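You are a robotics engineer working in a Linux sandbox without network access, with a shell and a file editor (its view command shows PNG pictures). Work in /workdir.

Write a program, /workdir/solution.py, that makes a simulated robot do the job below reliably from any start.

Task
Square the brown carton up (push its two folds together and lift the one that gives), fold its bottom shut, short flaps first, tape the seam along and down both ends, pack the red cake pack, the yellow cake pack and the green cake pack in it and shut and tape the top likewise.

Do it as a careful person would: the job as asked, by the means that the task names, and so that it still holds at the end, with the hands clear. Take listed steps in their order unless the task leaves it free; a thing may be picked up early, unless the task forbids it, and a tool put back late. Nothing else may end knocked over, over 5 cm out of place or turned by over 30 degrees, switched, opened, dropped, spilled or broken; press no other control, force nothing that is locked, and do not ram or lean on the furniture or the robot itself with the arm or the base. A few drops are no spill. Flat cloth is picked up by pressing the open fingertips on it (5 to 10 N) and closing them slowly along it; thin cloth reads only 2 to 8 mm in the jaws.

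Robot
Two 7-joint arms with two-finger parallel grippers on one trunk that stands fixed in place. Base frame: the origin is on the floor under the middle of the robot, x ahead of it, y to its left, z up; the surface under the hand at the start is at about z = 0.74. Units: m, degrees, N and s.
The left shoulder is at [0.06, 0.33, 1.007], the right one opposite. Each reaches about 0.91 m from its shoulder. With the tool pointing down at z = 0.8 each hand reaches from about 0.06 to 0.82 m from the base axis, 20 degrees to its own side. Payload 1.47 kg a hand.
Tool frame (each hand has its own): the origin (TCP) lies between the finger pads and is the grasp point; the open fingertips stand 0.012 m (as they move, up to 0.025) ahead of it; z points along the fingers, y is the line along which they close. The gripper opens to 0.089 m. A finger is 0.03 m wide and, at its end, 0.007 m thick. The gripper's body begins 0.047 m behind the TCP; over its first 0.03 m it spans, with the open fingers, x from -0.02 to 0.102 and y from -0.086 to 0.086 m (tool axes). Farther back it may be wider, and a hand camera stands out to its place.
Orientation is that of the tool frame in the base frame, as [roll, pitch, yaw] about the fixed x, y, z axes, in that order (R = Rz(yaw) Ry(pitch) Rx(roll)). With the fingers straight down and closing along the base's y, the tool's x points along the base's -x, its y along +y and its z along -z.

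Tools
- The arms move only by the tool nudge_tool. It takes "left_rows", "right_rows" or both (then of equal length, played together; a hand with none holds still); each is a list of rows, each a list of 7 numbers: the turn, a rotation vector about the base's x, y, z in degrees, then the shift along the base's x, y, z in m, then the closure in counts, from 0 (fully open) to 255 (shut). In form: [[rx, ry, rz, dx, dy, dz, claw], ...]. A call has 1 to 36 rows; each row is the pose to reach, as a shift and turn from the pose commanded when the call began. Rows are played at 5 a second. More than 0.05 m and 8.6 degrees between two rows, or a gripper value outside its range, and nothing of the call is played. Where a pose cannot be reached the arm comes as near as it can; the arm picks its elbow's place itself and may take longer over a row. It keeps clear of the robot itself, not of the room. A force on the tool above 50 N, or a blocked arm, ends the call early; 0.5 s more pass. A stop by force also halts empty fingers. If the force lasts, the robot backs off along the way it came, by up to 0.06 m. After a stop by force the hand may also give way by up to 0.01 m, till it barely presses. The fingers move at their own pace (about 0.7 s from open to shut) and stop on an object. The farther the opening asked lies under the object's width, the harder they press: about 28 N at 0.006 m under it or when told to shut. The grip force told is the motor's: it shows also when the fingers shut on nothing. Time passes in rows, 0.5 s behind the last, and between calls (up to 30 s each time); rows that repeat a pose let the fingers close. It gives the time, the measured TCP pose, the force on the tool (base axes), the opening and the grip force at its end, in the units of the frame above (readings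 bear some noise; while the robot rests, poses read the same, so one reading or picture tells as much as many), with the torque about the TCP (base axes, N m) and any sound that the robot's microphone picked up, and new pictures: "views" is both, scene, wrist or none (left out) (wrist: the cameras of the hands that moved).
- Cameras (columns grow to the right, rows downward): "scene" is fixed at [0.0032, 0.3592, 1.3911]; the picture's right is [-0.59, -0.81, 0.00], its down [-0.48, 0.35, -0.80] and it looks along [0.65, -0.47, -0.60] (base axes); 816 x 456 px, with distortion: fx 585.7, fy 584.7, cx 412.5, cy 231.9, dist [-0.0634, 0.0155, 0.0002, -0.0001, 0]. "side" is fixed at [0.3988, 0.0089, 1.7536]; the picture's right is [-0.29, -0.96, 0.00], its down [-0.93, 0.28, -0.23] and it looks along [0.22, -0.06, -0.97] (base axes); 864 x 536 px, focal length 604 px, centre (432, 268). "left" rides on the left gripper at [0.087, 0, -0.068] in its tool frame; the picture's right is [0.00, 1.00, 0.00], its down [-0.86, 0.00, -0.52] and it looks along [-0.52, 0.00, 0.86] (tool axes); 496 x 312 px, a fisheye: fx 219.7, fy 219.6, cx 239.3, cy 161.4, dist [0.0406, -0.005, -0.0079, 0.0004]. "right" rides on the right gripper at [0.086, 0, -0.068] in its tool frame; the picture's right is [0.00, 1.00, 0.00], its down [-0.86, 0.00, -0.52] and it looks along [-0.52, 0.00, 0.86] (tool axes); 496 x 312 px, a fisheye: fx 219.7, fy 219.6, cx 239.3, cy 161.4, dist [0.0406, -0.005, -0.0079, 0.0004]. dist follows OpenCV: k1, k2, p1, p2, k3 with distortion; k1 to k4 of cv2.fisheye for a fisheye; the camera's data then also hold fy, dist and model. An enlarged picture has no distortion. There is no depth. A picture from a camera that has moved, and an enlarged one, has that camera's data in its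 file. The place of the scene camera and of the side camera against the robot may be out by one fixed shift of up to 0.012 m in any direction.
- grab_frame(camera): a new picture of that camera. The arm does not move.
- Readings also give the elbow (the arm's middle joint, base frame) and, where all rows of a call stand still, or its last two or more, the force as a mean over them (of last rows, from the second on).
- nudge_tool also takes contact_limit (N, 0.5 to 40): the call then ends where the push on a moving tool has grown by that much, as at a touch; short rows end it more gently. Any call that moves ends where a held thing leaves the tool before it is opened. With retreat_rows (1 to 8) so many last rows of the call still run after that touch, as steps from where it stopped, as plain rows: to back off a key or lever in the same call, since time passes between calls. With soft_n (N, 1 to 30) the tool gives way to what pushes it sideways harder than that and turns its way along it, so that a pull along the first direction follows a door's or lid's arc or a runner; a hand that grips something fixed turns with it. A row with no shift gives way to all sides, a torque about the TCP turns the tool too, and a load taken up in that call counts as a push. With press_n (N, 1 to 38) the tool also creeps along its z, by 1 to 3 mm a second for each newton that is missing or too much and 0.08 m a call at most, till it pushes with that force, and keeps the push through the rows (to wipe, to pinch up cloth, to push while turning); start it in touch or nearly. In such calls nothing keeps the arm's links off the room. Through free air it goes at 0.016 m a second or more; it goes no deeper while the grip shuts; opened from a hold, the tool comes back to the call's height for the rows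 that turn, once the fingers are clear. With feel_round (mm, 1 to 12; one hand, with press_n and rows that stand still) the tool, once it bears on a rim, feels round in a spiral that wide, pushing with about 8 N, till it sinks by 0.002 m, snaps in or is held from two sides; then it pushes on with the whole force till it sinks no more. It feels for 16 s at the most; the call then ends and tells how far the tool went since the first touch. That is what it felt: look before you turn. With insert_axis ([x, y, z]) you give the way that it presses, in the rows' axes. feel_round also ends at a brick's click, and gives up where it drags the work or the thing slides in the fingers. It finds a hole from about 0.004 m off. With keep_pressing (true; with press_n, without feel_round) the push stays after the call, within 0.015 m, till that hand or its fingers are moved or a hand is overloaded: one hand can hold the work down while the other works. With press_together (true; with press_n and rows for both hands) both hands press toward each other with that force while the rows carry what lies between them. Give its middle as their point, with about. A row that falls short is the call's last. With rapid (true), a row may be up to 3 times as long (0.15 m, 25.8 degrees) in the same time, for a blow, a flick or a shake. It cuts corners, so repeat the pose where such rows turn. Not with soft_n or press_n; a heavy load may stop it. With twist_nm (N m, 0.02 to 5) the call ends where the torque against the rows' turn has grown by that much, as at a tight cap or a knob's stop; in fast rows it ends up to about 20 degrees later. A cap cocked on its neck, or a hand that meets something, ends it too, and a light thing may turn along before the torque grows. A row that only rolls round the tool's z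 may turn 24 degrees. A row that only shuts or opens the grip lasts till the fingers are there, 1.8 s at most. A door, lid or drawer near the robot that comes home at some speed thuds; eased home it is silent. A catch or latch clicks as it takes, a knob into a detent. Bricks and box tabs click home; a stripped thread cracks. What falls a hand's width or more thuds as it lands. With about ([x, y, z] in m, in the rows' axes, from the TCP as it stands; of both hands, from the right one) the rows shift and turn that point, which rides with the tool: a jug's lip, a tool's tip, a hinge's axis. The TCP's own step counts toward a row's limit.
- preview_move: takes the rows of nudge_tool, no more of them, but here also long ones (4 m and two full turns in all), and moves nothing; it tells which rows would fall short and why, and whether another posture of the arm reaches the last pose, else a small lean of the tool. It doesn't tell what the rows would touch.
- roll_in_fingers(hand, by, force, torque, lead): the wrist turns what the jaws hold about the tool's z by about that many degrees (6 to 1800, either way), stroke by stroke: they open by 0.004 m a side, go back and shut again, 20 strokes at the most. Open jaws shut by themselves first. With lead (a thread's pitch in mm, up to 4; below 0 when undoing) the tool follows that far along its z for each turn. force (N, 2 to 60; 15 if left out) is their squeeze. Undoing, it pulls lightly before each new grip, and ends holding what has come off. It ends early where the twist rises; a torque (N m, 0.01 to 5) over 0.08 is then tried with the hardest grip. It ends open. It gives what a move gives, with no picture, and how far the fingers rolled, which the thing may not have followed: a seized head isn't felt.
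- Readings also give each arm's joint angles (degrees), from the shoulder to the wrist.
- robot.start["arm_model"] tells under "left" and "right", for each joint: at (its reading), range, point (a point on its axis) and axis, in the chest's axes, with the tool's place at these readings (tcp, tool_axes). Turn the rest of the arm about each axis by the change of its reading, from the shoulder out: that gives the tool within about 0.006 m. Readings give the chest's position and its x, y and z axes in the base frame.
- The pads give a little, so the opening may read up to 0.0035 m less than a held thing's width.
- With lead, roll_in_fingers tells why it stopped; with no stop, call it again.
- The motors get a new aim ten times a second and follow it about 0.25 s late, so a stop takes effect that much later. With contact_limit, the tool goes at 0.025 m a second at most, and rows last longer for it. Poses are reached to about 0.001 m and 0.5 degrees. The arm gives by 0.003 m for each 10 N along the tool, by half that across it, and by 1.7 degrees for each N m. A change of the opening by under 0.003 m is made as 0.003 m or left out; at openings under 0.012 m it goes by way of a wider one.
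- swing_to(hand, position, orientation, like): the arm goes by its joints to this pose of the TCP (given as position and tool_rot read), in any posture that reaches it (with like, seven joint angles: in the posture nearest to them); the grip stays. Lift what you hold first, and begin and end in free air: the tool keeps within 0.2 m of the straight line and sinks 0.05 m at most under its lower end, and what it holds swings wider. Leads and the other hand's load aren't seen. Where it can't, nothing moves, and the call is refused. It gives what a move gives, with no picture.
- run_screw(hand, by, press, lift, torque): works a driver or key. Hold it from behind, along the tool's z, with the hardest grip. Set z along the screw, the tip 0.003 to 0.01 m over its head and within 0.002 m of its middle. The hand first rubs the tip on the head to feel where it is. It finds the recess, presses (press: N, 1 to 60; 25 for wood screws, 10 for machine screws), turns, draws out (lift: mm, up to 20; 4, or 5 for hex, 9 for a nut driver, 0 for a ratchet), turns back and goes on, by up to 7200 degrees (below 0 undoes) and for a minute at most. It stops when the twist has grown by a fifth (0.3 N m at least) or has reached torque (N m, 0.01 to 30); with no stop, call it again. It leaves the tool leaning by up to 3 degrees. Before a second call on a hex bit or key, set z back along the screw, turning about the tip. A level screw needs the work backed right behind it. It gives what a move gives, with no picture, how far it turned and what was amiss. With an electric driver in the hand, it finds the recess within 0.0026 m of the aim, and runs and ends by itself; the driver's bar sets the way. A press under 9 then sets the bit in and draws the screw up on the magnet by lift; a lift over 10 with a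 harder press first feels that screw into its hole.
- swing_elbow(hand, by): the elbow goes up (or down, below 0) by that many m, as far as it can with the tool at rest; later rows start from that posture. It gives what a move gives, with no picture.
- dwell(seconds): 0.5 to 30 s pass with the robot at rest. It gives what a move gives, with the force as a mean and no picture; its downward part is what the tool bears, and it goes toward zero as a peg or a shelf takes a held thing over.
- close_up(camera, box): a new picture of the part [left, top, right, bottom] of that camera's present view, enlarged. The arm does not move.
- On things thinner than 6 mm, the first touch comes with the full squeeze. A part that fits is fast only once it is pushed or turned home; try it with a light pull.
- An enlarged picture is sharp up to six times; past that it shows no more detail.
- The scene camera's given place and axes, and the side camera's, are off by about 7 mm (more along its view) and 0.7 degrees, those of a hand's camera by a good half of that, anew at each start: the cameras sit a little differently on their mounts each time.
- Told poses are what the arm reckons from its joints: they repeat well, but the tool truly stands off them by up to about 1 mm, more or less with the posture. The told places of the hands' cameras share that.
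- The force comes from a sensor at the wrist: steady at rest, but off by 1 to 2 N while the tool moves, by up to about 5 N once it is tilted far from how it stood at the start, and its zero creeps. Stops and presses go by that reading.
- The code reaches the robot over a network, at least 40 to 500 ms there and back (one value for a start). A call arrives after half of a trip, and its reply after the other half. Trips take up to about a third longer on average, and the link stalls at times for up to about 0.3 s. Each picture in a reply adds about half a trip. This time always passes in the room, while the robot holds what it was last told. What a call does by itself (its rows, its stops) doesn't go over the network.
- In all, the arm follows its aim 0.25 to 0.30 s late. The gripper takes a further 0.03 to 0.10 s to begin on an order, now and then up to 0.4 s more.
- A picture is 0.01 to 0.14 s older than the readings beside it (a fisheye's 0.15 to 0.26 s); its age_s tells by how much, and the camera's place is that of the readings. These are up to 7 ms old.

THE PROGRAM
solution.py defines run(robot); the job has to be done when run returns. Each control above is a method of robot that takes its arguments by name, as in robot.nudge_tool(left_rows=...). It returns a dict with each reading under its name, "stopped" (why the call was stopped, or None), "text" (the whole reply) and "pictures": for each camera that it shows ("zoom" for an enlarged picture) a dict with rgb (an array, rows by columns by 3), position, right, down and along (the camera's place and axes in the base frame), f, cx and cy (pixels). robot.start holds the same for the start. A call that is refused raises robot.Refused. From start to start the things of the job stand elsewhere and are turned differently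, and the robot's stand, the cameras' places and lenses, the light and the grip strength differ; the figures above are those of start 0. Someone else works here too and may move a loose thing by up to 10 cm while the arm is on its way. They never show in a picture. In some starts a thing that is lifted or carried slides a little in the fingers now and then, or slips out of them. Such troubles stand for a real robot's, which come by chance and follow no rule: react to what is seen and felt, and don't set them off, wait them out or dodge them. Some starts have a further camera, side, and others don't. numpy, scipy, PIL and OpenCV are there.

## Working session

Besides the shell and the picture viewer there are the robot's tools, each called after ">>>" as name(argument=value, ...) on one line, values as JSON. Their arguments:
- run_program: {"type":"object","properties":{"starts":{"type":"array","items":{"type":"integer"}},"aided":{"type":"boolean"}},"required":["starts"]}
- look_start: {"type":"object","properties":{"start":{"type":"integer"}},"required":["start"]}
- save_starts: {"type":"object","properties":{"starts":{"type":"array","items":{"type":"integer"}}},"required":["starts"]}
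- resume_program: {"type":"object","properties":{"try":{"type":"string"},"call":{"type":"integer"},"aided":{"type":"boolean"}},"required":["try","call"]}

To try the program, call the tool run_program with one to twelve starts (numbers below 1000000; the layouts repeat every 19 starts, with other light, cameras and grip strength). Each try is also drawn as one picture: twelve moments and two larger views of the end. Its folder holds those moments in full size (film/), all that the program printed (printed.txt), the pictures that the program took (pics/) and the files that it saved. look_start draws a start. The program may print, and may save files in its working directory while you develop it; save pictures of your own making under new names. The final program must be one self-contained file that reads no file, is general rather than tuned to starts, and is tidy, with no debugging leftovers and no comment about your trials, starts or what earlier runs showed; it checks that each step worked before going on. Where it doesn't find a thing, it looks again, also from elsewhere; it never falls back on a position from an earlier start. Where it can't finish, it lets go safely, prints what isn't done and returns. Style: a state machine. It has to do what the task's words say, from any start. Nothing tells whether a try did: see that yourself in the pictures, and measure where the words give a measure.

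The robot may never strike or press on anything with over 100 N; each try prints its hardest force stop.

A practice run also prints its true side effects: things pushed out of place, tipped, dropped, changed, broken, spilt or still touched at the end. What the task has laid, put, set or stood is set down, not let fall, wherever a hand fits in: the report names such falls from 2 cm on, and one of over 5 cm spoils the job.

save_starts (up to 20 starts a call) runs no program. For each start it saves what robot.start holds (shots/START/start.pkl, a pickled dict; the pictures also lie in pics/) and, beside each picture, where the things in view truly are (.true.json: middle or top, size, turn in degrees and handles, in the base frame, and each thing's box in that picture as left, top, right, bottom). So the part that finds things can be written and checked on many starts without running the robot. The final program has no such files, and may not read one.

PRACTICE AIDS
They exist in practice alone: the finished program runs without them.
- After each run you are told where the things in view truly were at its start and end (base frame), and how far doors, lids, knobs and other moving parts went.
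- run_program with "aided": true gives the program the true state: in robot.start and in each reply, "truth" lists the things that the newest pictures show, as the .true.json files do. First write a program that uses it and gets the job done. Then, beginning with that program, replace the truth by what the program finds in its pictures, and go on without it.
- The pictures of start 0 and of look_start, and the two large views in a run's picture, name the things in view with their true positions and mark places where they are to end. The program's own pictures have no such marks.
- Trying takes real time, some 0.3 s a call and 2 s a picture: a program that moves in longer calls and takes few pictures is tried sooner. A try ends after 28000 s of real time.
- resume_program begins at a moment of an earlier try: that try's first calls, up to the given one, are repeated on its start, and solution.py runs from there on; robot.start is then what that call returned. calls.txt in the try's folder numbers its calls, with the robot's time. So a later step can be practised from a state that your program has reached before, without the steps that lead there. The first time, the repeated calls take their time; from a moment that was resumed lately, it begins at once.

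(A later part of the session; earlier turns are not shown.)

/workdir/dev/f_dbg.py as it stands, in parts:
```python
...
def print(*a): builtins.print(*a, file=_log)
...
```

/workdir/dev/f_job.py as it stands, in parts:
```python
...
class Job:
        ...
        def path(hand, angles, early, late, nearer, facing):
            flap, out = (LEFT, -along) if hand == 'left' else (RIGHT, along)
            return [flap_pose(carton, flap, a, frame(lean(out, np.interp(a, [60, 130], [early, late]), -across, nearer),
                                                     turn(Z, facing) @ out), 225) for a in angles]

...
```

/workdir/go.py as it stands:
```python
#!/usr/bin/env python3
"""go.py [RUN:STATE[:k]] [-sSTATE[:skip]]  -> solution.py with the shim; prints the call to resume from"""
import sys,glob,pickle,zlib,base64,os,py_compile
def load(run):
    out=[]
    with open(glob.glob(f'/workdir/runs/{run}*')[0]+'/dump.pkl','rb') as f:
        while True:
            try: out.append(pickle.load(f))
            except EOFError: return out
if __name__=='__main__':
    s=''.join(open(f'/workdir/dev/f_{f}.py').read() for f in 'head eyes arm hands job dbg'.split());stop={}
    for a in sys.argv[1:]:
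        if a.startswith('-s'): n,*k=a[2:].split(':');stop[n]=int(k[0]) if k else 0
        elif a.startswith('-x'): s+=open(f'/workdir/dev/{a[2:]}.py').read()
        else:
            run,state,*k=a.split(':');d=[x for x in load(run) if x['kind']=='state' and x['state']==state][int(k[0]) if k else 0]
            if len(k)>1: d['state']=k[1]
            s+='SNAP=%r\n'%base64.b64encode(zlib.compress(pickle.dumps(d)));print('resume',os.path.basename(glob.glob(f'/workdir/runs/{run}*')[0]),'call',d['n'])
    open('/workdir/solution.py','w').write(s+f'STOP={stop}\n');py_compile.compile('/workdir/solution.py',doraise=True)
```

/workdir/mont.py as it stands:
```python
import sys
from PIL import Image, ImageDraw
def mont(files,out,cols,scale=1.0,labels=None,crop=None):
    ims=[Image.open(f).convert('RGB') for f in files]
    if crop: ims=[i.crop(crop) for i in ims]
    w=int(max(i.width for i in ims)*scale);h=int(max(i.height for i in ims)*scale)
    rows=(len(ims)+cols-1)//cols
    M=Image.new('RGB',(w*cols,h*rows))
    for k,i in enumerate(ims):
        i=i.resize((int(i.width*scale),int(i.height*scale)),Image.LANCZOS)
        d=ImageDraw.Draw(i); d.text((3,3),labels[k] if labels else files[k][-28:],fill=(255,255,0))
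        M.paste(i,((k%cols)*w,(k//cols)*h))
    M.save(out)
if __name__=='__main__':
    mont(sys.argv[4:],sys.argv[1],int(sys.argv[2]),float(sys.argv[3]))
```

```bash
cd /workdir && cp solution_064.py solution.py; for s in 93 200 201 202 204 205 208 210 212 214 216 217; do echo "#### $s"; grep -E "^(TRIAL|DROP|[a-z_]+:|letting|Not done|BUG|Trace|== (fetch|topple|find_gun))" runs/067_start$s/log.txt | sed -e 's/== find_gun.*/F/; s/== fetch_gun call \([0-9]*\).*/fetch\1/; s/== topple_gun call \([0-9]*\).*/topple\1/; s/^Not done.*/GAVEUP/' | grep -v "let go$" | cut -c1-110 | tr '\n' '|' | sed 's/|TRIAL \([0-9]\) begins/\n T\1/g'; echo; done
```

```text
#### 93
TRIAL 1 begins|DROP at 0.89 [ 0.601 -0.391  1.019]|F|topple241|F|fetch257|F|TRIAL 1 ok 172
 T2|DROP at 0.88 [ 0.552 -0.378  1.015]|F|fetch381|fetch_gun: the tape gun stands higher than it seemed|F|topple404|F|fetch421|F|TRIAL 2 ok 230
 T3|DROP at 0.82 [ 0.505 -0.504  0.871]|F|fetch591|F|TRIAL 3 ok 95|y: job.run(*([snap['state']] if snap else []))|
#### 200
TRIAL 1 begins|DROP at 0.31 [ 0.542 -0.501  0.902]|F|fetch309|F|TRIAL 1 ok 136
 T2|tape: stopped (right hand): the held thing left the tool; the commanded pose is now the measured one|F|fetch395|F|TRIAL 2 ok 149|tape: stopped (right hand): the held thing left the tool; the commanded pose is now the measured one|F|fetch479|F|tape: the right hand did not meet what it was to press on
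 T3|DROP at 0.32 [ 0.588 -0.023  1.138]|F|fetch740|F|fetch768|F|TRIAL 3 ok 156
 T4|DROP at 0.8 [ 0.501 -0.524  0.842]|F|fetch882|F|TRIAL 4 ok 93
 T5|DROP at 0.51 [ 0.511 -0.518  0.925]|F|topple965|F|fetch982|F|fetch1007|F|TRIAL 5 ok 164
 T6|DROP at 0.14 [0.489 0.067 1.154]|F|fetch1102|fetch_gun: the tape gun can neither be taken nor slid|F|fetch1114|fetch_gun: the tape gun can neither be taken nor slid|F|fetch1128|fetch_gun: the tape gun can neither be taken nor slid|F|find_gun: the tape gun is not to be seen|F|fetch1187|fetch_gun: the tape gun can neither be taken nor slid|GAVEUP|TRIAL FAILED 2047.6|
#### 201
TRIAL 1 begins|DROP at 0.46 [ 0.583 -0.467  0.911]|F|fetch243|F|TRIAL 1 ok 133
 T2|DROP at 0.38 [ 0.699 -0.639  0.93 ]|F|fetch326|F|TRIAL 2 ok 130
 T3|DROP at 0.16 [ 0.482 -0.07   1.251]|F|fetch459|fetch_gun: the tape gun can neither be taken nor slid|F|fetch472|fetch_gun: the tape gun can neither be taken nor slid|F|fetch484|fetch_gun: the tape gun can neither be taken nor slid|F|fetch496|fetch_gun: the tape gun can neither be taken nor slid|GAVEUP|TRIAL FAILED 843.7|
#### 202
TRIAL 1 begins|DROP at 0.54 [ 0.542 -0.627  0.869]|F|fetch228|F|TRIAL 1 ok 141
 T2|DROP at 0.71 [ 0.585 -0.539  0.934]|TRIAL 2 ok 89
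 T3|DROP at 0.3 [ 0.576 -0.064  1.168]|F|fetch408|F|TRIAL 3 ok 134
 T4|DROP at 0.45 [ 0.632 -0.176  1.117]|F|fetch532|F|TRIAL 4 ok 118
 T5|DROP at 0.35 [ 0.586 -0.635  0.903]|TRIAL 5 ok 39
 T6|DROP at 0.42 [ 0.644 -0.156  1.132]|F|topple692|F|fetch708|F|TRIAL 6 ok 132|
#### 204
TRIAL 1 begins|DROP at 0.39 [ 0.609 -0.475  0.985]|F|topple259|F|fetch277|F|fetch302|F|fetch329|F|fetch354|F|fetch380|F|fetch407|F|fetch432|F|fetch458|F|fetch484|F|fetch508|F|fetch533|F|fetch558|F|fetch582|F|fetch607|F|fetch632|F|fetch657|F|fetch682|F|fetch708|F|fetch731|F|TRIAL 1 ok 1055
 T2|DROP at 0.72 [ 0.719 -0.513  0.91 ]|F|fetch818|F|fetch845|F|TRIAL 2 ok 206
 T3|DROP at 0.6 [ 0.626 -0.418  1.003]|F|topple992|F|fetch1009|F|TRIAL 3 ok 144|y: job.run(*([snap['state']] if snap else []))|
#### 205
TRIAL 1 begins|DROP at 0.37 [ 0.6   -0.508  0.877]|F|fetch261|F|TRIAL 1 ok 162
 T2|DROP at 0.23 [ 0.529 -0.626  0.969]|F|fetch351|F|fetch388|fetch_gun: the tape gun does not lie down|F|TRIAL 2 ok 281
 T3|DROP at 0.15 [0.543 0.015 1.163]|F|fetch541|fetch_gun: the left hand did not meet what it was to press on|F|fetch571|fetch_gun: the tape gun stands higher than it seemed|F|fetch600|fetch_gun: the tape gun stands higher than it seemed|F|fetch627|fetch_gun: the tape gun stands higher than it seemed|GAVEUP|TRIAL FAILED 1252.5|
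#### 208
TRIAL 1 begins|DROP at 0.92 [ 0.648 -0.341  1.027]|F|fetch311|F|fetch336|F|TRIAL 1 ok 213
 T2|DROP at 0.55 [ 0.666 -0.568  0.926]|TRIAL 2 ok 87
 T3|DROP at 0.05 [0.563 0.093 1.187]|F|find_gun: the tape gun is not to be seen|F|find_gun: the tape gun is not to be seen|F|find_gun: the tape gun is not to be seen|F|find_gun: the tape gun is not to be seen|GAVEUP|TRIAL FAILED 1322.3|
#### 210
TRIAL 1 begins|DROP at 0.09 [ 0.573 -0.612  0.828]|F|TRIAL 1 ok 78
 T2|DROP at 0.56 [ 0.633 -0.427  1.077]|F|fetch268|F|TRIAL 2 ok 180
 T3|DROP at 0.57 [ 0.609 -0.399  1.02 ]|F|fetch454|F|TRIAL 3 ok 100
 T4|DROP at 0.18 [ 0.574 -0.135  1.193]|F|topple555|topple_gun: the right arm has no clear way for the next move|F|topple571|F|topple590|F|fetch609|fetch_gun: the tape gun stands higher than it seemed|F|fetch632|fetch_gun: the tape gun stands higher than it seemed|F|fetch656|fetch_gun: the tape gun stands higher than it seemed|F|fetch681|fetch_gun: the tape gun stands higher than it seemed|GAVEUP|TRIAL FAILED 1197.2|
#### 212
TRIAL 1 begins|DROP at 0.44 [ 0.657 -0.425  0.9  ]|F|fetch265|fetch_gun: the right arm has no clear way for the next move|recover: the right arm has no clear way for the next move|recover: the right arm has no clear way for the next move|recover: the right arm has no clear way for the next move|recover: the right arm has no clear way for the next move|letting go: the right arm has no clear way for the next move|GAVEUP|TRIAL FAILED 593.6|
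#### 214
TRIAL 1 begins|DROP at 0.47 [ 0.503 -0.53   0.914]|F|topple249|F|fetch269|F|TRIAL 1 ok 199
 T2|DROP at 0.28 [ 0.45  -0.557  0.87 ]|F|fetch351|F|TRIAL 2 ok 132
 T3|DROP at 0.63 [ 0.661 -0.52   1.11 ]|F|fetch502|F|TRIAL 3 ok 114
 T4|DROP at 0.6 [ 0.541 -0.465  0.882]|F|fetch598|F|TRIAL 4 ok 84
 T5|DROP at 0.91 [ 0.58  -0.352  1.063]|F|topple678|F|fetch695|F|fetch721|F|TRIAL 5 ok 186
 T6|DROP at 0.77 [ 0.407 -0.639  0.987]|F|fetch812|F|TRIAL 6 ok 103|
#### 216
TRIAL 1 begins|DROP at 0.37 [ 0.558 -0.572  0.87 ]|F|fetch230|F|TRIAL 1 ok 170
 T2|DROP at 0.72 [ 0.594 -0.472  0.93 ]|TRIAL 2 ok 108
 T3|DROP at 0.07 [0.462 0.114 1.13 ]|F|find_gun: the tape gun is not to be seen|F|find_gun: the tape gun is not to be seen|F|find_gun: the tape gun is not to be seen|F|find_gun: the tape gun is not to be seen|GAVEUP|TRIAL FAILED 1162.3|
#### 217
TRIAL 1 begins|DROP at 0.63 [ 0.56  -0.537  0.93 ]|TRIAL 1 ok 104
 T2|DROP at 0.44 [ 0.553 -0.565  0.917]|TRIAL 2 ok 88
 T3|DROP at 0.84 [ 0.562 -0.647  0.879]|F|fetch432|F|TRIAL 3 ok 122
 T4|DROP at 0.83 [ 0.558 -0.608  0.948]|F|fetch520|F|TRIAL 4 ok 129
 T5|DROP at 0.84 [ 0.64  -0.523  0.945]|TRIAL 5 ok 56|Traceback (most recent call last):|
```

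```bash
cd /workdir
for r in 050 056 057 060 067; do grep -H -B1 -E "^(tape|return_gun|take_gun): .*(left the tool|left the jaws)" runs/${r}_start*/log.txt | grep -v "^--" | sed 's/runs\///; s/\/log.txt//' | cut -c1-150 | grep "\[" ; done; grep -h -A12 Traceback runs/067_start{93,204,217}/log.txt | cut -c1-160 | tail -14; tail -8 runs/067_start93/log.txt | cut -c1-200
```

```text
050_start17-      [234] swing t=393 R[ 0.5   -0.322  1.089] F[ 0.1  0.5 -0.6] w0.0000 g19 stopped=stopped (right hand): the held thing left the tool; 
056_start21-      [281] swing right [  88.   11.  -10.   93.  -57.   89. -133.] -> [  80.  -76.  -95.  146. -131.   58.   76.] 14.2s gaps 0.040 0.140 
057_start43-      [234] swing right [  52.  -22. -109.  146.   54.   32. -133.] -> [  79.  -54. -115.   96.  -16.   59. -112.] 1.6s gaps 0.040 0.407 G
057_start46-      [258] nudge t=427 R[ 0.542 -0.283  1.08 ] F[ 1.8  1.1 -1.2] w0.0000 g16 stopped=stopped in row 4 (right hand): the held thing left t
057_start52-      [665] swing right [ 107.  -51. -120.   97.   -3.   28. -148.] -> [  85.  -37.  -80.  130.  -61.   25. -154.] 1.5s gaps 0.036 0.226 G
060_start62-      [251] nudge t=454 R[ 0.53  -0.283  1.085] F[-1.4  2.2 -1.2] w0.0207 g1 heard=thud
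060_start62-      [464] swing right [  17.   -8.  -38.  107.    3.   88. -121.] -> [ -17.   -2.  -50.  125.   52.   63. -115.] 1.5s gaps 0.029 0.495 G
060_start62-      [688] swing left [ 83.  10. -61.  88.  28.  80. 110.] -> [  4.  -6.  33. 126.  57.  32. 104.] 0.8s gaps 0.065 0.213 GOT [ 83.  10. -
067_start200-      [380] swing t=624 R[ 0.551 -0.328  1.084] F[ 0.3  0.2 -0.3] w0.0000 g18 stopped=stopped (right hand): the held thing left the tool;
067_start200-      [463] swing right [  20.   18.  -50.  139.  113.   40. -135.] -> [  72.  -24.  -90.  137.   14.   15. -163.] 2.5s gaps 0.040 0.301 
Traceback (most recent call last):
  File "solution.py", line 2486, in run
    try: job.run(*([snap['state']] if snap else []))
         ~~~~~~~^^^^^^^^^^^^^^^^^^^^^^^^^^^^^^^^^^^^
  File "solution.py", line 2537, in run
    job.approach(right=way._replace(poses=way.poses[-1:], postures=way.postures[-1:], balls=way.balls[-1:]))
    ~~~~~~~~~~~~^^^^^^^^^^^^^^^^^^^^^^^^^^^^^^^^^^^^^^^^^^^^^^^^^^^^^^^^^^^^^^^^^^^^^^^^^^^^^^^^^^^^^^^^^^^^
  File "solution.py", line 1497, in approach
    self.hands.travel(hand, ways[hand], self.room())
    ~~~~~~~~~~~~~~~~~^^^^^^^^^^^^^^^^^^^^^^^^^^^^^^^
  File "solution.py", line 2508, in travel
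    return travel0(hand, way, avoid)
  File "solution.py", line 1212, in travel
  File "solution.py", line 1079, in swing
    require(stride > 12, f'the {hand} arm cannot swing there')
    ~~~~~~~^^^^^^^^^^^^^^^^^^^^^^^^^^^^^^^^^^^^^^^^^^^^^^^^^^^
  File "solution.py", line 45, in require
    raise kind(otherwise)
<run_path>.Trouble: the right arm cannot swing there

== end call 661 t=1099 cpu=209 Carton[ 0.503 -0.131][-72.3  89.6  90.   90.   89.   88.7] q0.88/311 red[  0.339   0.149 -81.674] q0.84/254 yellow[   0.519    0.142 -101.711] q0.97/291 green[   0.641  
```

```bash
cd /workdir && show(){ awk -v a="TRIAL $2 begins" '$0~a{f=1} f{print} f&&/TRIAL (FAILED|[0-9] ok)/{exit}' runs/067_start$1/log.txt | grep -E "fallen|true|^==|^[a-z_]+:|feel|DROP" | sed -E 's/   true (\[[0-9, ]*\]).*(blue.*)/ true \1 \2/' | grep -v "   true" | cut -c1-170 | head -$3; }; for a in "204 1 44" "212 1 22"; do echo "### $a"; show $a; done
```

```text
### 204 1 44
== take_gun call 210 t=394 cpu=44
 true [218, 219] blue[0.673, -0.455, 0.769]21
 true [222] blue[0.673, -0.455, 0.769]21
 true [230] blue[0.673, -0.455, 0.769]21
== tape call 234 t=443 cpu=54
 true [236] blue[0.672, -0.454, 0.813]21/1
   feel [-0.001  0.    -0.209  0.003] q0.66/91
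DROP at 0.39 [ 0.609 -0.475  0.985]
tape: let go
== recover call 244 t=461 cpu=56
== find_gun call 245 t=463 cpu=56
== topple_gun call 259 t=482 cpu=63
== find_gun call 262 t=505 cpu=64
 true [277] blue[0.835, -0.565, 0.769]67
   fallen Gun[ 0.837 -0.562][66.875 -0.413 -1.269  0.001] q0.84/321
== fetch_gun call 277 t=525 cpu=70
 true [282] blue[0.835, -0.565, 0.769]67
== find_gun call 290 t=560 cpu=75
 true [296] blue[0.814, -0.543, 0.769]72
   fallen Gun[ 0.814 -0.54 ][71.672 -1.068 -2.456  0.002] q0.89/353
== fetch_gun call 302 t=576 cpu=82
 true [308] blue[0.814, -0.543, 0.769]72
== find_gun call 316 t=612 cpu=86
 true [321] blue[0.81, -0.541, 0.769]73
   fallen Gun[ 0.811 -0.538][ 72.324  -1.08  357.126   0.002] q0.88/370
== fetch_gun call 329 t=630 cpu=93
 true [335] blue[0.81, -0.541, 0.769]73
== find_gun call 343 t=667 cpu=97
 true [347] blue[0.806, -0.539, 0.769]71
   fallen Gun[ 0.807 -0.536][ 70.659  -1.217 357.029   0.002] q0.90/371
== fetch_gun call 354 t=680 cpu=103
 true [360] blue[0.806, -0.539, 0.769]71
== find_gun call 369 t=716 cpu=107
 true [373] blue[0.801, -0.535, 0.769]68
   fallen Gun[ 0.802 -0.532][67.929 -1.43  -1.396  0.002] q0.90/357
== fetch_gun call 380 t=730 cpu=114
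 true [386] blue[0.801, -0.535, 0.769]68
== find_gun call 395 t=765 cpu=118
 true [400] blue[0.801, -0.535, 0.769]69
   fallen Gun[ 0.803 -0.532][68.621 -1.542 -2.364  0.002] q0.88/360
== fetch_gun call 407 t=782 cpu=124
 true [413] blue[0.801, -0.535, 0.769]69
== find_gun call 421 t=815 cpu=127
 true [425] blue[0.798, -0.533, 0.769]67
### 212 1 22
== take_gun call 219 t=455 cpu=47
 true [230] blue[0.65, -0.582, 0.769]0
 true [238] blue[0.65, -0.582, 0.769]0
== tape call 242 t=505 cpu=60
 true [244] blue[0.651, -0.583, 0.812]0/2
   feel [0.001 0.    1.177 0.001] q0.65/90
DROP at 0.44 [ 0.657 -0.425  0.9  ]
tape: let go
== recover call 250 t=520 cpu=62
== find_gun call 251 t=524 cpu=62
 true [258] blue[0.703, -0.406, 0.769]-54
 true [261] blue[0.703, -0.406, 0.769]-54
 true [265] blue[0.703, -0.406, 0.769]-54
   fallen Gun[ 0.706 -0.408][-53.432   0.187   4.425   0.006] q0.87/346
== fetch_gun call 265 t=544 cpu=69
 true [271] blue[0.703, -0.406, 0.769]-54
 true [277] blue[0.763, -0.51, 1.012]-50/42
   feel [ 0.     0.    49.813  0.   ] q0.00/0
fetch_gun: the right arm has no clear way for the next move
== recover call 277 t=577 cpu=71
recover: the right arm has no clear way for the next move
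== recover call 278 t=580 cpu=71
```

```bash
cd /workdir && awk '/== fetch_gun call 329/{f=1} f{print} /== find_gun call 343/{exit}' runs/067_start204/log.txt | cut -c1-200; echo; awk '/== fetch_gun call 277/{f=1} f{print} /== find_gun call 290/{exit}' runs/067_start204/log.txt | cut -c1-200; grep -E "fallen" runs/067_start204/log.txt | sed -n '8,22p' | cut -c1-60; for s in 200 201 205 210; do echo $s; grep -E "fallen" runs/067_start$s/log.txt | tail -3; done; for s in 200 201 204 205 210; do ls runs/067_start$s/pics | grep png | sort -n | tail -3 | tr '\n' ' '; done
```

```text
== fetch_gun call 329 t=630 cpu=93
    plan right (330, -30) [1.5 1.3 1.2 1.5] [ -2.  45. -13.  76.  -3.  31.  23.]
      [330] nudge t=641 R[ 0.484 -0.599  1.075] F[ 0.4 -0.1 -0.3] w0.0433 g0 
   true [335] C[ 0.576 -0.102  0.866] O[ 0.575 -0.1  ] yaw -72.1 up [-0. -1.  0.] tilt 0.0 th 88.4 bb=53 bt=2 fb=53 ft=2 lb=88 rb=88 red[0.542, 0.239, 0.759]-134 yellow[0.683, 0.209, 0.759]-100 green[
   fit Gun[ 0.813 -0.541][ 71.75   -1.08  357.126   0.002] q0.75/76
      [336] nudge t=654 R[ 0.802 -0.498  0.831] F[-0.1  0.2  0. ] w0.0433 g0 
      [337] nudge t=655 R[ 0.802 -0.498  0.827] F[ 0.   0.3 -0.1] w0.0433 g0 
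      [338] nudge t=656 R[ 0.802 -0.498  0.823] F[-0.2  0.1 -0.1] w0.0433 g0 
      [339] nudge t=657 R[ 0.803 -0.498  0.822] F[-1.4  0.5  3.8] w0.0433 g0 
      [340] nudge t=658 R[ 0.803 -0.498  0.822] F[-1.4  0.5  6.8] w0.0433 g1 
      [341] nudge t=659 R[ 0.803 -0.498  0.822] F[-3.   1.1  8.3] w0.0433 g1 
      [342] nudge t=665 R[ 0.703 -0.409  0.814] F[ 0.4  0.5 -0.4] w0.0433 g0 
      [343] nudge t=667 R[ 0.702 -0.41   0.895] F[ 0.2  0.1 -0.2] w0.0433 g0 
== find_gun call 343 t=667 cpu=97

== fetch_gun call 277 t=525 cpu=70
    plan right (150, 45) [1.5 1.2 1.5 1.5] [ 137.  -58. -132.   74.  -89.   38. -111.]
      [278] nudge t=537 R[ 0.563 -0.388  1.035] F[0.4 0.  0. ] w0.0437 g0 
   true [282] C[ 0.576 -0.102  0.866] O[ 0.575 -0.1  ] yaw -72.0 up [ 0. -1.  0.] tilt 0.0 th 88.4 bb=53 bt=2 fb=53 ft=2 lb=88 rb=88 red[0.542, 0.239, 0.759]-134 yellow[0.683, 0.209, 0.759]-100 green[
   fit Gun[ 0.836 -0.56 ][67.909 -0.413 -1.269  0.001] q0.83/97
      [283] nudge t=546 R[ 0.826 -0.519  0.83 ] F[ 0.2 -0.2  0.1] w0.0437 g0 
      [284] nudge t=547 R[ 0.826 -0.519  0.825] F[0.2 0.1 0. ] w0.0437 g0 
      [285] nudge t=548 R[ 0.826 -0.519  0.822] F[0.3 0.1 0.1] w0.0437 g0 
      [286] nudge t=549 R[ 0.826 -0.519  0.821] F[-1.1  0.1  3.5] w0.0437 g1 
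      [287] nudge t=550 R[ 0.827 -0.519  0.821] F[-3.   0.3  7.7] w0.0437 g1 
      [288] nudge t=552 R[ 0.827 -0.519  0.821] F[-2.   0.5  8.8] w0.0437 g0 
      [289] nudge t=558 R[ 0.696 -0.442  0.814] F[0.3 0.  0.1] w0.0437 g0 
      [290] nudge t=560 R[ 0.695 -0.443  0.893] F[0.2 0.  0.2] w0.0437 g0 
== find_gun call 290 t=560 cpu=75
   fallen Gun[ 0.8   -0.528][ 66.889  -2.04  354.564   0.003
   fallen Gun[ 0.795 -0.528][66.465 -1.54  -1.932  0.002] q0
   fallen Gun[ 0.794 -0.525][66.134 -1.925 -2.272  0.002] q0
   fallen Gun[ 0.789 -0.524][64.204 -1.672 -2.08   0.002] q0
   fallen Gun[ 0.789 -0.522][64.87  -2.281 -2.174  0.002] q0
   fallen Gun[ 0.787 -0.521][64.301 -2.046 -2.348  0.002] q0
   fallen Gun[ 0.786 -0.52 ][63.015 -2.017 -2.379  0.002] q0
   fallen Gun[ 0.785 -0.519][63.427 -2.192 -2.233  0.002] q0
   fallen Gun[ 0.781 -0.517][ 61.131  -1.892 357.36    0.002
   fallen Gun[ 0.78  -0.516][61.405 -1.98  -2.031  0.002] q0
   fallen Gun[ 0.78  -0.515][62.229 -3.023 -0.728  0.002] q0
   fallen Gun[ 0.703 -0.49 ][27.898 -2.907  0.842  0.003] q0
   fallen Gun[ 0.813 -0.516][91.     0.186 -2.238  0.001] q0
   fallen Gun[ 0.685 -0.464][59.414 -2.039 -1.056  0.002] q0
   fallen Gun[ 0.713 -0.558][54.289 -2.38  -1.923  0.002] q0
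200
   fallen Gun[ 0.429 -0.093][167.831  -1.035 173.134   0.   ] q0.56/202
   fallen Gun[ 0.428 -0.096][168.755  -3.994 179.941  -0.003] q0.60/199
   fallen Gun[ 0.429 -0.096][168.864  -3.586 179.04   -0.003] q0.63/214
201
   fallen Gun[ 0.508 -0.181][107.118 -34.103 272.356   0.187] q0.74/252
   fallen Gun[ 0.508 -0.181][106.967 -34.109 273.091   0.187] q0.76/236
   fallen Gun[ 0.509 -0.181][106.64  -33.748 272.796   0.187] q0.74/244
205
   fallen Gun[0.596 0.104][-156.692  -11.522  178.632    0.016] q0.76/180
   fallen Gun[0.599 0.104][-155.648  -11.669  178.091    0.017] q0.75/160
   fallen Gun[0.606 0.104][-153.504  -11.274  178.28     0.015] q0.80/173
210
   fallen Gun[ 0.667 -0.153][ 85.432 -21.731 264.288   0.023] q0.70/187
   fallen Gun[ 0.669 -0.149][ 84.285 -23.643 265.181   0.028] q0.67/194
   fallen Gun[ 0.669 -0.149][ 83.598 -24.946 264.76    0.031] q0.66/206
1243_right.png 1246_right.png 1255_right.png 542_right.png 545_right.png 549_right.png 1128_right.png 1136_right.png 1142_right.png 678_right.png 685_right.png 692_left.png 733_right.png 738_right.png 747_right.png 
```

```bash
cd /workdir && cat > dev/falls.py <<'EOF'
"""falls.py RUN : every find_gun outcome in a run's logs (pose as fitted, what was done next)"""
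import sys,glob,os,numpy as np
sys.path.insert(0,'/workdir')
from go import load
for d in sorted(glob.glob(f'/workdir/runs/{sys.argv[1]}_start*')):
    S=[x for x in load(os.path.basename(d)+'/../'+os.path.basename(d)) if x['kind']=='state'] if 0 else None
    import pickle
    S=[]
    with open(d+'/dump.pkl','rb') as f:
        while True:
            try: x=pickle.load(f)
            except EOFError: break
            if x['kind']=='state': S.append(x)
    out=[];last=None
    for a,b in zip(S,S[1:]):
        if a['state']=='find_gun' and b['state']!='recover':
            g=b['job'][0]['gun'][2]['numbers'];h=b['job'][0]['home']
            t=f"{b['state'][:2]}{b['n']}({g[0]:.2f},{g[1]:.2f} y{g[2]:.0f} p{g[3]:.0f} r{(g[4]+135)%360-135:.0f})" if b['state']!='take_stock' else f"OK{np.hypot(*(g[:2]-h[1][:2]))*1000:.0f}\n   "
            out.append(t)
    print(os.path.basename(d)[9:],' '.join(out if len(out)<22 else out[:4]+['...']+out[-12:]).rstrip())
EOF
python3 dev/falls.py 067
```

```text
200 fe309(0.56,-0.51 y43 p-2 r1) OK1
    fe395(0.47,-0.55 y130 p-6 r185) OK4
    fe479(0.58,-0.50 y35 p-2 r1) OK1
    fe740(0.75,-0.19 y96 p0 r-4) fe768(0.60,-0.44 y40 p-2 r0) st809(0.59,-0.49 y8 p0 r0) fe882(0.56,-0.51 y24 p-3 r1) ta922(0.59,-0.49 y8 p0 r0) to965(0.54,-0.60 y86 p-21 r-89) fe982(0.68,-0.62 y65 p-3 r-2) fe1007(0.59,-0.51 y-5 p-2 r3) ta1043(0.59,-0.49 y8 p0 r0) fe1102(0.41,-0.10 y141 p-4 r183) fe1114(0.43,-0.09 y168 p-1 r173) fe1128(0.43,-0.10 y169 p-4 r180) fe1187(0.43,-0.10 y169 p-4 r179)
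201 fe243(0.65,-0.50 y19 p-2 r2) OK0
    fe326(0.72,-0.62 y-30 p-1 r4) OK2
    fe459(0.51,-0.18 y109 p-36 r-89) fe472(0.51,-0.18 y107 p-34 r-88) fe484(0.51,-0.18 y107 p-34 r-87) fe496(0.51,-0.18 y107 p-34 r-87)
202 fe228(0.63,-0.70 y54 p-2 r-3) OK12
    fe408(0.61,0.06 y-7 p6 r201) st452(0.59,-0.60 y-10 p0 r0) fe532(0.61,-0.24 y81 p-6 r181) st573(0.59,-0.61 y-12 p0 r0) to692(0.61,-0.23 y55 p-20 r-94) fe708(0.65,-0.27 y55 p-2 r-1) en743(0.60,-0.61 y-13 p0 r0)
204 to259(0.68,-0.55 y94 p-21 r-89) fe277(0.84,-0.56 y67 p-0 r-1) fe302(0.81,-0.54 y72 p-1 r-2) fe329(0.81,-0.54 y72 p-1 r-3) ... fe632(0.78,-0.52 y63 p-2 r-2) fe657(0.78,-0.52 y61 p-2 r-3) fe682(0.78,-0.52 y61 p-2 r-2) fe708(0.78,-0.51 y62 p-3 r-1) fe731(0.70,-0.49 y28 p-3 r1) OK1
    fe818(0.81,-0.52 y91 p0 r-2) fe845(0.69,-0.46 y59 p-2 r-1) OK2
    to992(0.58,-0.51 y78 p-21 r-92) fe1009(0.71,-0.56 y54 p-2 r-2) ta1051(0.67,-0.45 y20 p0 r0)
205 fe261(0.67,-0.51 y60 p-2 r-1) OK2
    fe351(0.46,-0.64 y6 p-10 r94) fe388(0.66,-0.52 y0 p-6 r183) OK8
    fe541(0.59,0.16 y150 p-32 r-85) fe571(0.60,0.10 y-157 p-12 r179) fe600(0.60,0.10 y-156 p-12 r178) fe627(0.61,0.10 y-154 p-11 r178)
208 fe311(0.73,-0.31 y91 p-2 r-2) fe336(0.69,-0.52 y39 p-2 r2) OK1
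    en733(0.60,0.04 y-76 p0 r0)
210 OK19
    fe268(0.46,-0.43 y76 p-4 r181) OK2
    fe454(0.66,-0.45 y80 p-3 r-1) ta502(0.64,-0.59 y32 p0 r0) to555(0.67,-0.15 y86 p-22 r-106) to571(0.66,-0.15 y87 p-22 r-96) to590(0.66,-0.15 y87 p-22 r-97) fe609(0.66,-0.15 y87 p-22 r-96) fe632(0.67,-0.15 y85 p-22 r-96) fe656(0.67,-0.15 y84 p-24 r-95) fe681(0.67,-0.15 y84 p-25 r-95)
212 fe265(0.71,-0.41 y-53 p0 r4)
214 to249(0.52,-0.47 y83 p48 r-90) fe269(0.67,-0.47 y141 p-0 r-1) OK2
    fe351(0.51,-0.53 y52 p-2 r-0) OK1
    fe502(0.56,-0.54 y53 p-3 r170) ta547(0.47,-0.51 y16 p0 r0) fe598(0.57,-0.45 y31 p-2 r1) ta635(0.47,-0.52 y16 p0 r0) to678(0.62,-0.43 y94 p-21 r-99) fe695(0.74,-0.43 y77 p-2 r-2) fe721(0.53,-0.54 y46 p-2 r1) ta764(0.47,-0.52 y16 p0 r0) fe812(0.39,-0.75 y130 p-5 r176) en847(0.47,-0.52 y15 p0 r0)
216 fe230(0.62,-0.60 y31 p-2 r1) OK2
    en592(0.51,0.07 y-74 p0 r0)
217 fe432(0.61,-0.71 y7 p-2 r3) ta473(0.63,-0.63 y-25 p0 r0) fe520(0.51,-0.67 y64 p-4 r176) ta561(0.64,-0.63 y-26 p0 r0)
93 to241(0.59,-0.37 y91 p-21 r-91) fe257(0.68,-0.37 y83 p-2 r-2) OK0
    fe381(0.61,-0.35 y139 p-25 r-113) to404(0.60,-0.36 y141 p-22 r-91) fe421(0.70,-0.26 y120 p-1 r-1) OK1
    fe591(0.56,-0.49 y68 p-2 r-0) ta632(0.52,-0.45 y20 p0 r0)
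```

```bash
cd /workdir && python3 mont.py v/b.png 3 1 runs/067_start200/pics/1246_right.png runs/067_start201/pics/545_right.png runs/067_start205/pics/678_right.png runs/067_start210/pics/738_right.png runs/067_start200/pics/1243_right.png runs/067_start201/pics/542_right.png; awk '/== topple_gun call 571/{f=1} f{print} /== fetch_gun call 609/{exit}' runs/067_start210/log.txt | sed -E 's/   true (\[[0-9, ]*\]).*(blue.*)/ true \1 \2/' | grep -v "   true" | cut -c1-200
```

```text
== topple_gun call 571 t=981 cpu=179
    plan right (0, 0) [-0.2  1.5  0.7  1.5] [ 48.  28. -32.  92.  16.  65.  12.]
      [572] nudge t=988 R[ 0.524 -0.273  1.082] F[-0.9  0.1 -0.1] w0.0000 g19 
      [577] nudge t=999 R[ 0.605 -0.112  0.832] F[-0.5 -0.2  1.2] w0.0000 g19 stopped=stopped in row 11 (right hand): the force on the tool changed by as much as was asked; the commanded pose now lies
== find_gun call 577 t=999 cpu=179
      [578] swing right [ 45.  34. -28.  97.  19.  54.  10.] -> [ 46.  28. -30.  92.  15.  64.  12.] 1.2s gaps -0.004 0.446 
      [580] swing right [ 45.  28. -29.  92.  15.  64.  12.] -> [ 27.  38. -47.  50.  27. 101.  72.] 3.7s gaps 0.021 0.455 GOT [ 25.  37. -42.  50.  24. 101.  74.]
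      [581] nudge t=1006 R[ 0.662 -0.29   1.105] F[-1.   0.3 -0.1] w0.0888 g0 
 true [583] blue[0.662, -0.156, 0.789]87/90
 true [586] blue[0.662, -0.156, 0.789]87/90
 true [590] blue[0.662, -0.156, 0.789]87/90
   fit Carton[ 0.473 -0.149][-83.3  89.8  90.   90.   89.3  89.6] q0.88/347
   fit red[   0.535    0.256 -130.356] q0.95/69
   fit yellow[   0.485    0.115 -160.599] q0.71/40
   fit green[   0.714    0.079 -154.68 ] q0.88/45
== topple_gun call 590 t=1015 cpu=185
    plan right (0, 0) [-0.2  1.5  0.7  1.5] [ 48.  28. -32.  92.  16.  65.  12.]
      [591] nudge t=1022 R[ 0.525 -0.277  1.081] F[-1.   0.2 -0.4] w0.0000 g23 
      [595] swing right [ 44.  26. -31.  69.  13.  89.  14.] -> [ 48.  28. -32.  92.  16.  65.  12.] 1.4s gaps 0.028 0.448 GOT [ 45.  27. -29.  92.  14.  65.  13.]
      [596] nudge t=1034 R[ 0.604 -0.111  0.832] F[-1.3  0.1  1. ] w0.0000 g23 stopped=stopped in row 11 (right hand): the force on the tool changed by as much as was asked; the commanded pose now lie
== find_gun call 596 t=1034 cpu=185
      [597] swing right [ 45.  34. -27.  97.  19.  54.  10.] -> [ 46.  28. -30.  92.  15.  64.  12.] 1.2s gaps -0.005 0.445 
      [599] swing right [ 45.  28. -29.  92.  15.  64.  13.] -> [ 27.  38. -46.  50.  27. 101.  72.] 3.7s gaps 0.021 0.453 GOT [ 25.  36. -42.  51.  24. 100.  74.]
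      [600] nudge t=1040 R[ 0.661 -0.29   1.104] F[-0.9  0.3 -0.3] w0.0888 g0 
 true [602] blue[0.662, -0.156, 0.789]87/90
 true [605] blue[0.662, -0.156, 0.789]87/90
 true [609] blue[0.662, -0.156, 0.789]87/90
   fit Carton[ 0.473 -0.15 ][-83.3  90.   90.   90.   89.2  89.9] q0.88/354
   fit red[   0.535    0.256 -129.76 ] q0.92/67
   fit yellow[   0.485    0.114 -160.078] q0.69/40
   fit green[   0.713    0.077 -153.218] q0.86/45
   fallen Gun[ 0.665 -0.15 ][ 87.078 -21.863 263.623   0.023] q0.71/185
== fetch_gun call 609 t=1048 cpu=191
```

View /workdir/v/b.png

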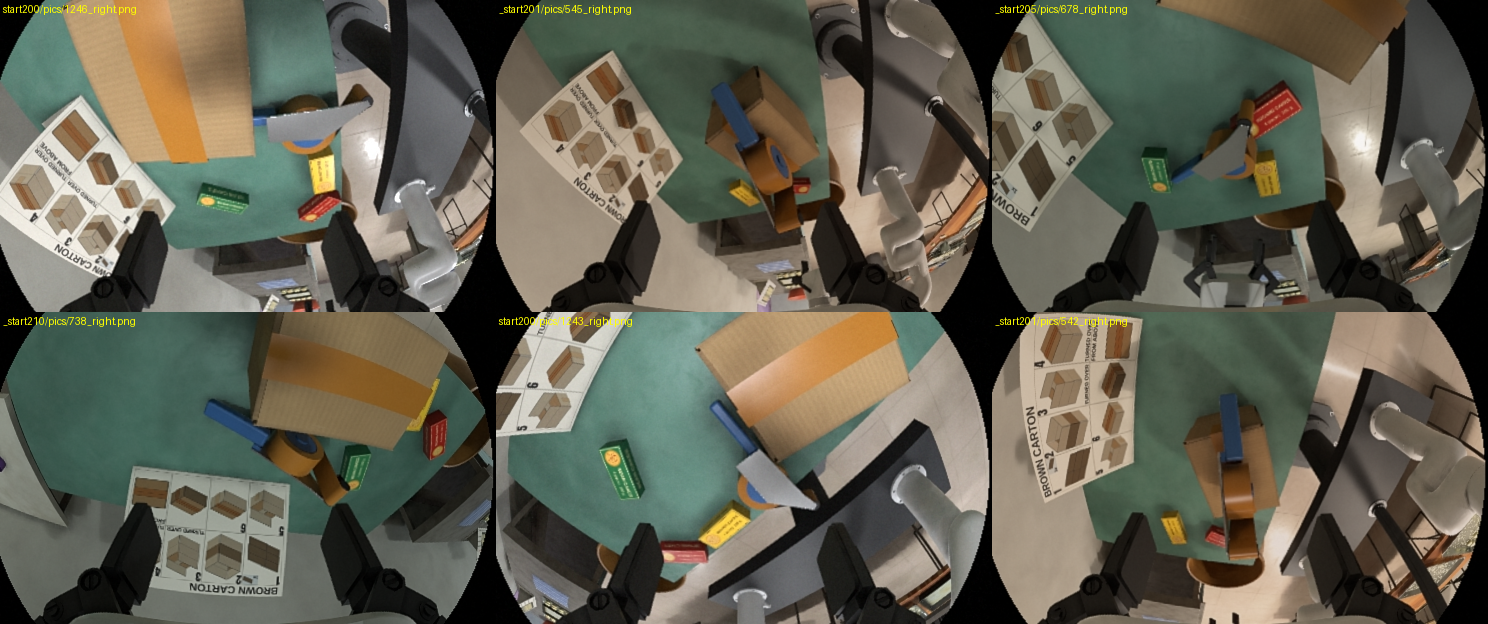

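```bash
cd /workdir && sed -n 1,70p dev/dry.py | cut -c1-220; cat ed.py; awk '/== fetch_gun call 351/{f=1} f{print} /TRIAL 2 ok/{exit}' runs/067_start205/log.txt | sed -E 's/   true (\[[0-9, ]*\]).*(blue.*)/ true \1 \2/' | grep -v "   true\|  fit" | cut -c1-170
```

```text
exec(open('/workdir/dev/drylib.py').read())
for i in [int(a) for a in sys.argv[1:] if a[0]!='-'] or range(19):
    t0=time.time();r,j=setup(i)
    state='make_room';spot=None
    try:
        while state not in (UNTIL,'done'):
            if V: print('  ',state,'t=%.0f'%r.t,j.carton.numbers[:4])
            if state=='square': flat=j.carton.numbers[:3].copy()
            if state=='fold_short': spot=j.carton.numbers[:3].copy()
            was=state;state=getattr(j,state)()
            if r.err>.002: notes.append(f'{was} err{r.err:.3f}')
            r.err=0
    except Trouble as e: notes.append(f'STOP in {state}: {e}')
    print(i,'slides',j.count['slides'],'drags',j.count['drags'],'flat',flat,'spot',spot,'t=%.0f swung=%.0f cpu=%.0f'%(r.t,r.swung,time.time()-t0),'; '.join(notes),flush=True)
def sub(f,old,new,n=1):
    s=open(f'/workdir/dev/{f}.py').read();assert old in s,(f,old);open(f'/workdir/dev/{f}.py','w').write(s.replace(old,new,n))
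def between(f,a,b,new):
    s=open(f'/workdir/dev/{f}.py').read();i=s.index(a);k=s.index(b,i) if b else len(s);open(f'/workdir/dev/{f}.py','w').write(s[:i]+new+s[k:])
def rs(f,old,new):
    """whitespace-insensitive replace"""
    import re
    p=f'/workdir/dev/{f}.py'; s=open(p).read()
    m=list(re.finditer(r'\s+'.join(map(re.escape,old.split())),s)); assert len(m)==1,(f,old,len(m))
    open(p,'w').write(s[:m[0].start()]+new+s[m[0].end():])
== fetch_gun call 351 t=674 cpu=115
      [352] nudge t=684 R[ 0.585 -0.453  1.029] F[ 0.5 -0.8 -0.9] w0.0720 g0 
      [354] swing right [ 132.  -32. -115.   84.  -53.  101.  -53.] -> [  71.    1. -130.  124.    8.   58.  -69.] 3.8s gaps 0.072 0.258 GOT [  66.    0. -125.  124.    8
      [355] swing right [  66.    0. -125.  124.    8.   58.  -69.] -> [  75.   -1. -127.  134.    8.   46.  -63.] 1.2s gaps 0.068 0.335 GOT [  68.   -1. -119.  134.    7
 true [357] blue[0.459, -0.647, 0.784]4/90
      [358] nudge t=693 R[ 0.341 -0.654  0.819] F[ 0.5 -0.6 -0.3] w0.0720 g0 
      [359] nudge t=696 R[ 0.34  -0.654  0.769] F[ 0.7 -0.4 -0.3] w0.0720 g0 
      [360] nudge t=698 R[ 0.34  -0.654  0.769] F[ 0.7 -0.3 -0.5] w0.0348 g27 
      [361] nudge t=706 R[ 0.518 -0.651  1.097] F[ 0.5 -0.9 -5.1] w0.0341 g26 
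      [362] nudge t=707 R[ 0.519 -0.652  1.131] F[ 0.5 -0.3 -4.6] w0.0341 g26 
 true [364] blue[0.564, -0.64, 0.991]11/87
   feel [ 0.     0.    78.358  0.   ] q0.00/0
 true [373] blue[0.718, -0.665, 0.997]67/129
   feel [ 0.     0.    81.358  0.   ] q0.00/0
      [374] nudge t=738 R[ 0.527 -0.61   0.875] F[0.2 0.2 2.4] w0.0408 g28 
      [375] nudge t=742 R[ 0.526 -0.572  0.827] F[ 0.9  0.7 -1.4] w0.0348 g26 
      [376] nudge t=743 R[ 0.526 -0.572  0.827] F[ 0.7  0.3 -0.9] w0.0837 g0 
      [377] nudge t=745 R[ 0.526 -0.572  0.927] F[ 0.4  0.5 -0.9] w0.0837 g0 
== find_gun call 377 t=745 cpu=118
      [380] nudge t=750 R[ 0.587 -0.624  1.098] F[ 0.8 -0.4 -0.6] w0.0889 g0 
   fallen Gun[ 0.664 -0.523][  0.475  -5.635 182.568  -0.   ] q0.57/246
== fetch_gun call 388 t=759 cpu=124
      [389] nudge t=767 R[ 0.45  -0.609  1.074] F[ 0.6 -0.4 -0.4] w0.0715 g0 
 true [396] blue[0.657, -0.52, 0.767]-1/176
      [397] nudge t=780 R[ 0.529 -0.507  0.818] F[ 0.8 -0.5 -0.5] w0.0715 g0 
      [398] nudge t=783 R[ 0.528 -0.507  0.768] F[ 0.7 -0.2 -0.5] w0.0715 g0 
      [399] nudge t=784 R[ 0.528 -0.507  0.77 ] F[ 0.  -0.6  3.9] w0.0221 g28 
      [400] nudge t=792 R[ 0.676 -0.517  1.124] F[ 0.4 -0.1 -4.5] w0.0221 g28 
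 true [402] blue[0.761, -0.53, 1.014]4/125
   feel [ 0.     0.    70.635  0.   ] q0.00/0
 true [409] blue[0.717, -0.563, 0.966]-2/72
   feel [ 0.     0.    70.635  0.   ] q0.00/0
      [410] nudge t=814 R[ 0.632 -0.579  1.005] F[ 0.5 -0.3 -3.1] w0.0221 g28 stopped=stopped in row 15 (right hand): the force on the tool changed by as much as was aske
fetch_gun: the tape gun does not lie down
== recover call 410 t=814 cpu=128
      [411] nudge t=820 R[ 0.626 -0.579  1.276] F[ 0.4 -0.8 -5.2] w0.0221 g28 right hand out of reach, approached as far as the arm can=row 24 (row 24: the arm is stretch
 true [415] blue[0.735, -0.563, 0.973]-2/63
   feel [ 0.     0.    76.635  0.   ] q0.00/0
      [416] nudge t=842 R[ 0.535 -0.574  0.823] F[ 0.  -0.4  0.1] w0.0221 g28 
      [417] nudge t=844 R[ 0.533 -0.575  0.794] F[-2.7  0.2 10.6] w0.0221 g28 
      [418] nudge t=846 R[ 0.533 -0.575  0.794] F[ 0.7 -0.8 -0.7] w0.0720 g0 
      [419] nudge t=848 R[ 0.532 -0.575  0.886] F[ 0.6 -0.6 -0.9] w0.0720 g0 
== find_gun call 419 t=848 cpu=130
      [422] nudge t=854 R[ 0.586 -0.625  1.098] F[ 0.6 -0.7 -0.7] w0.0889 g0 
TRIAL 2 ok 281
```

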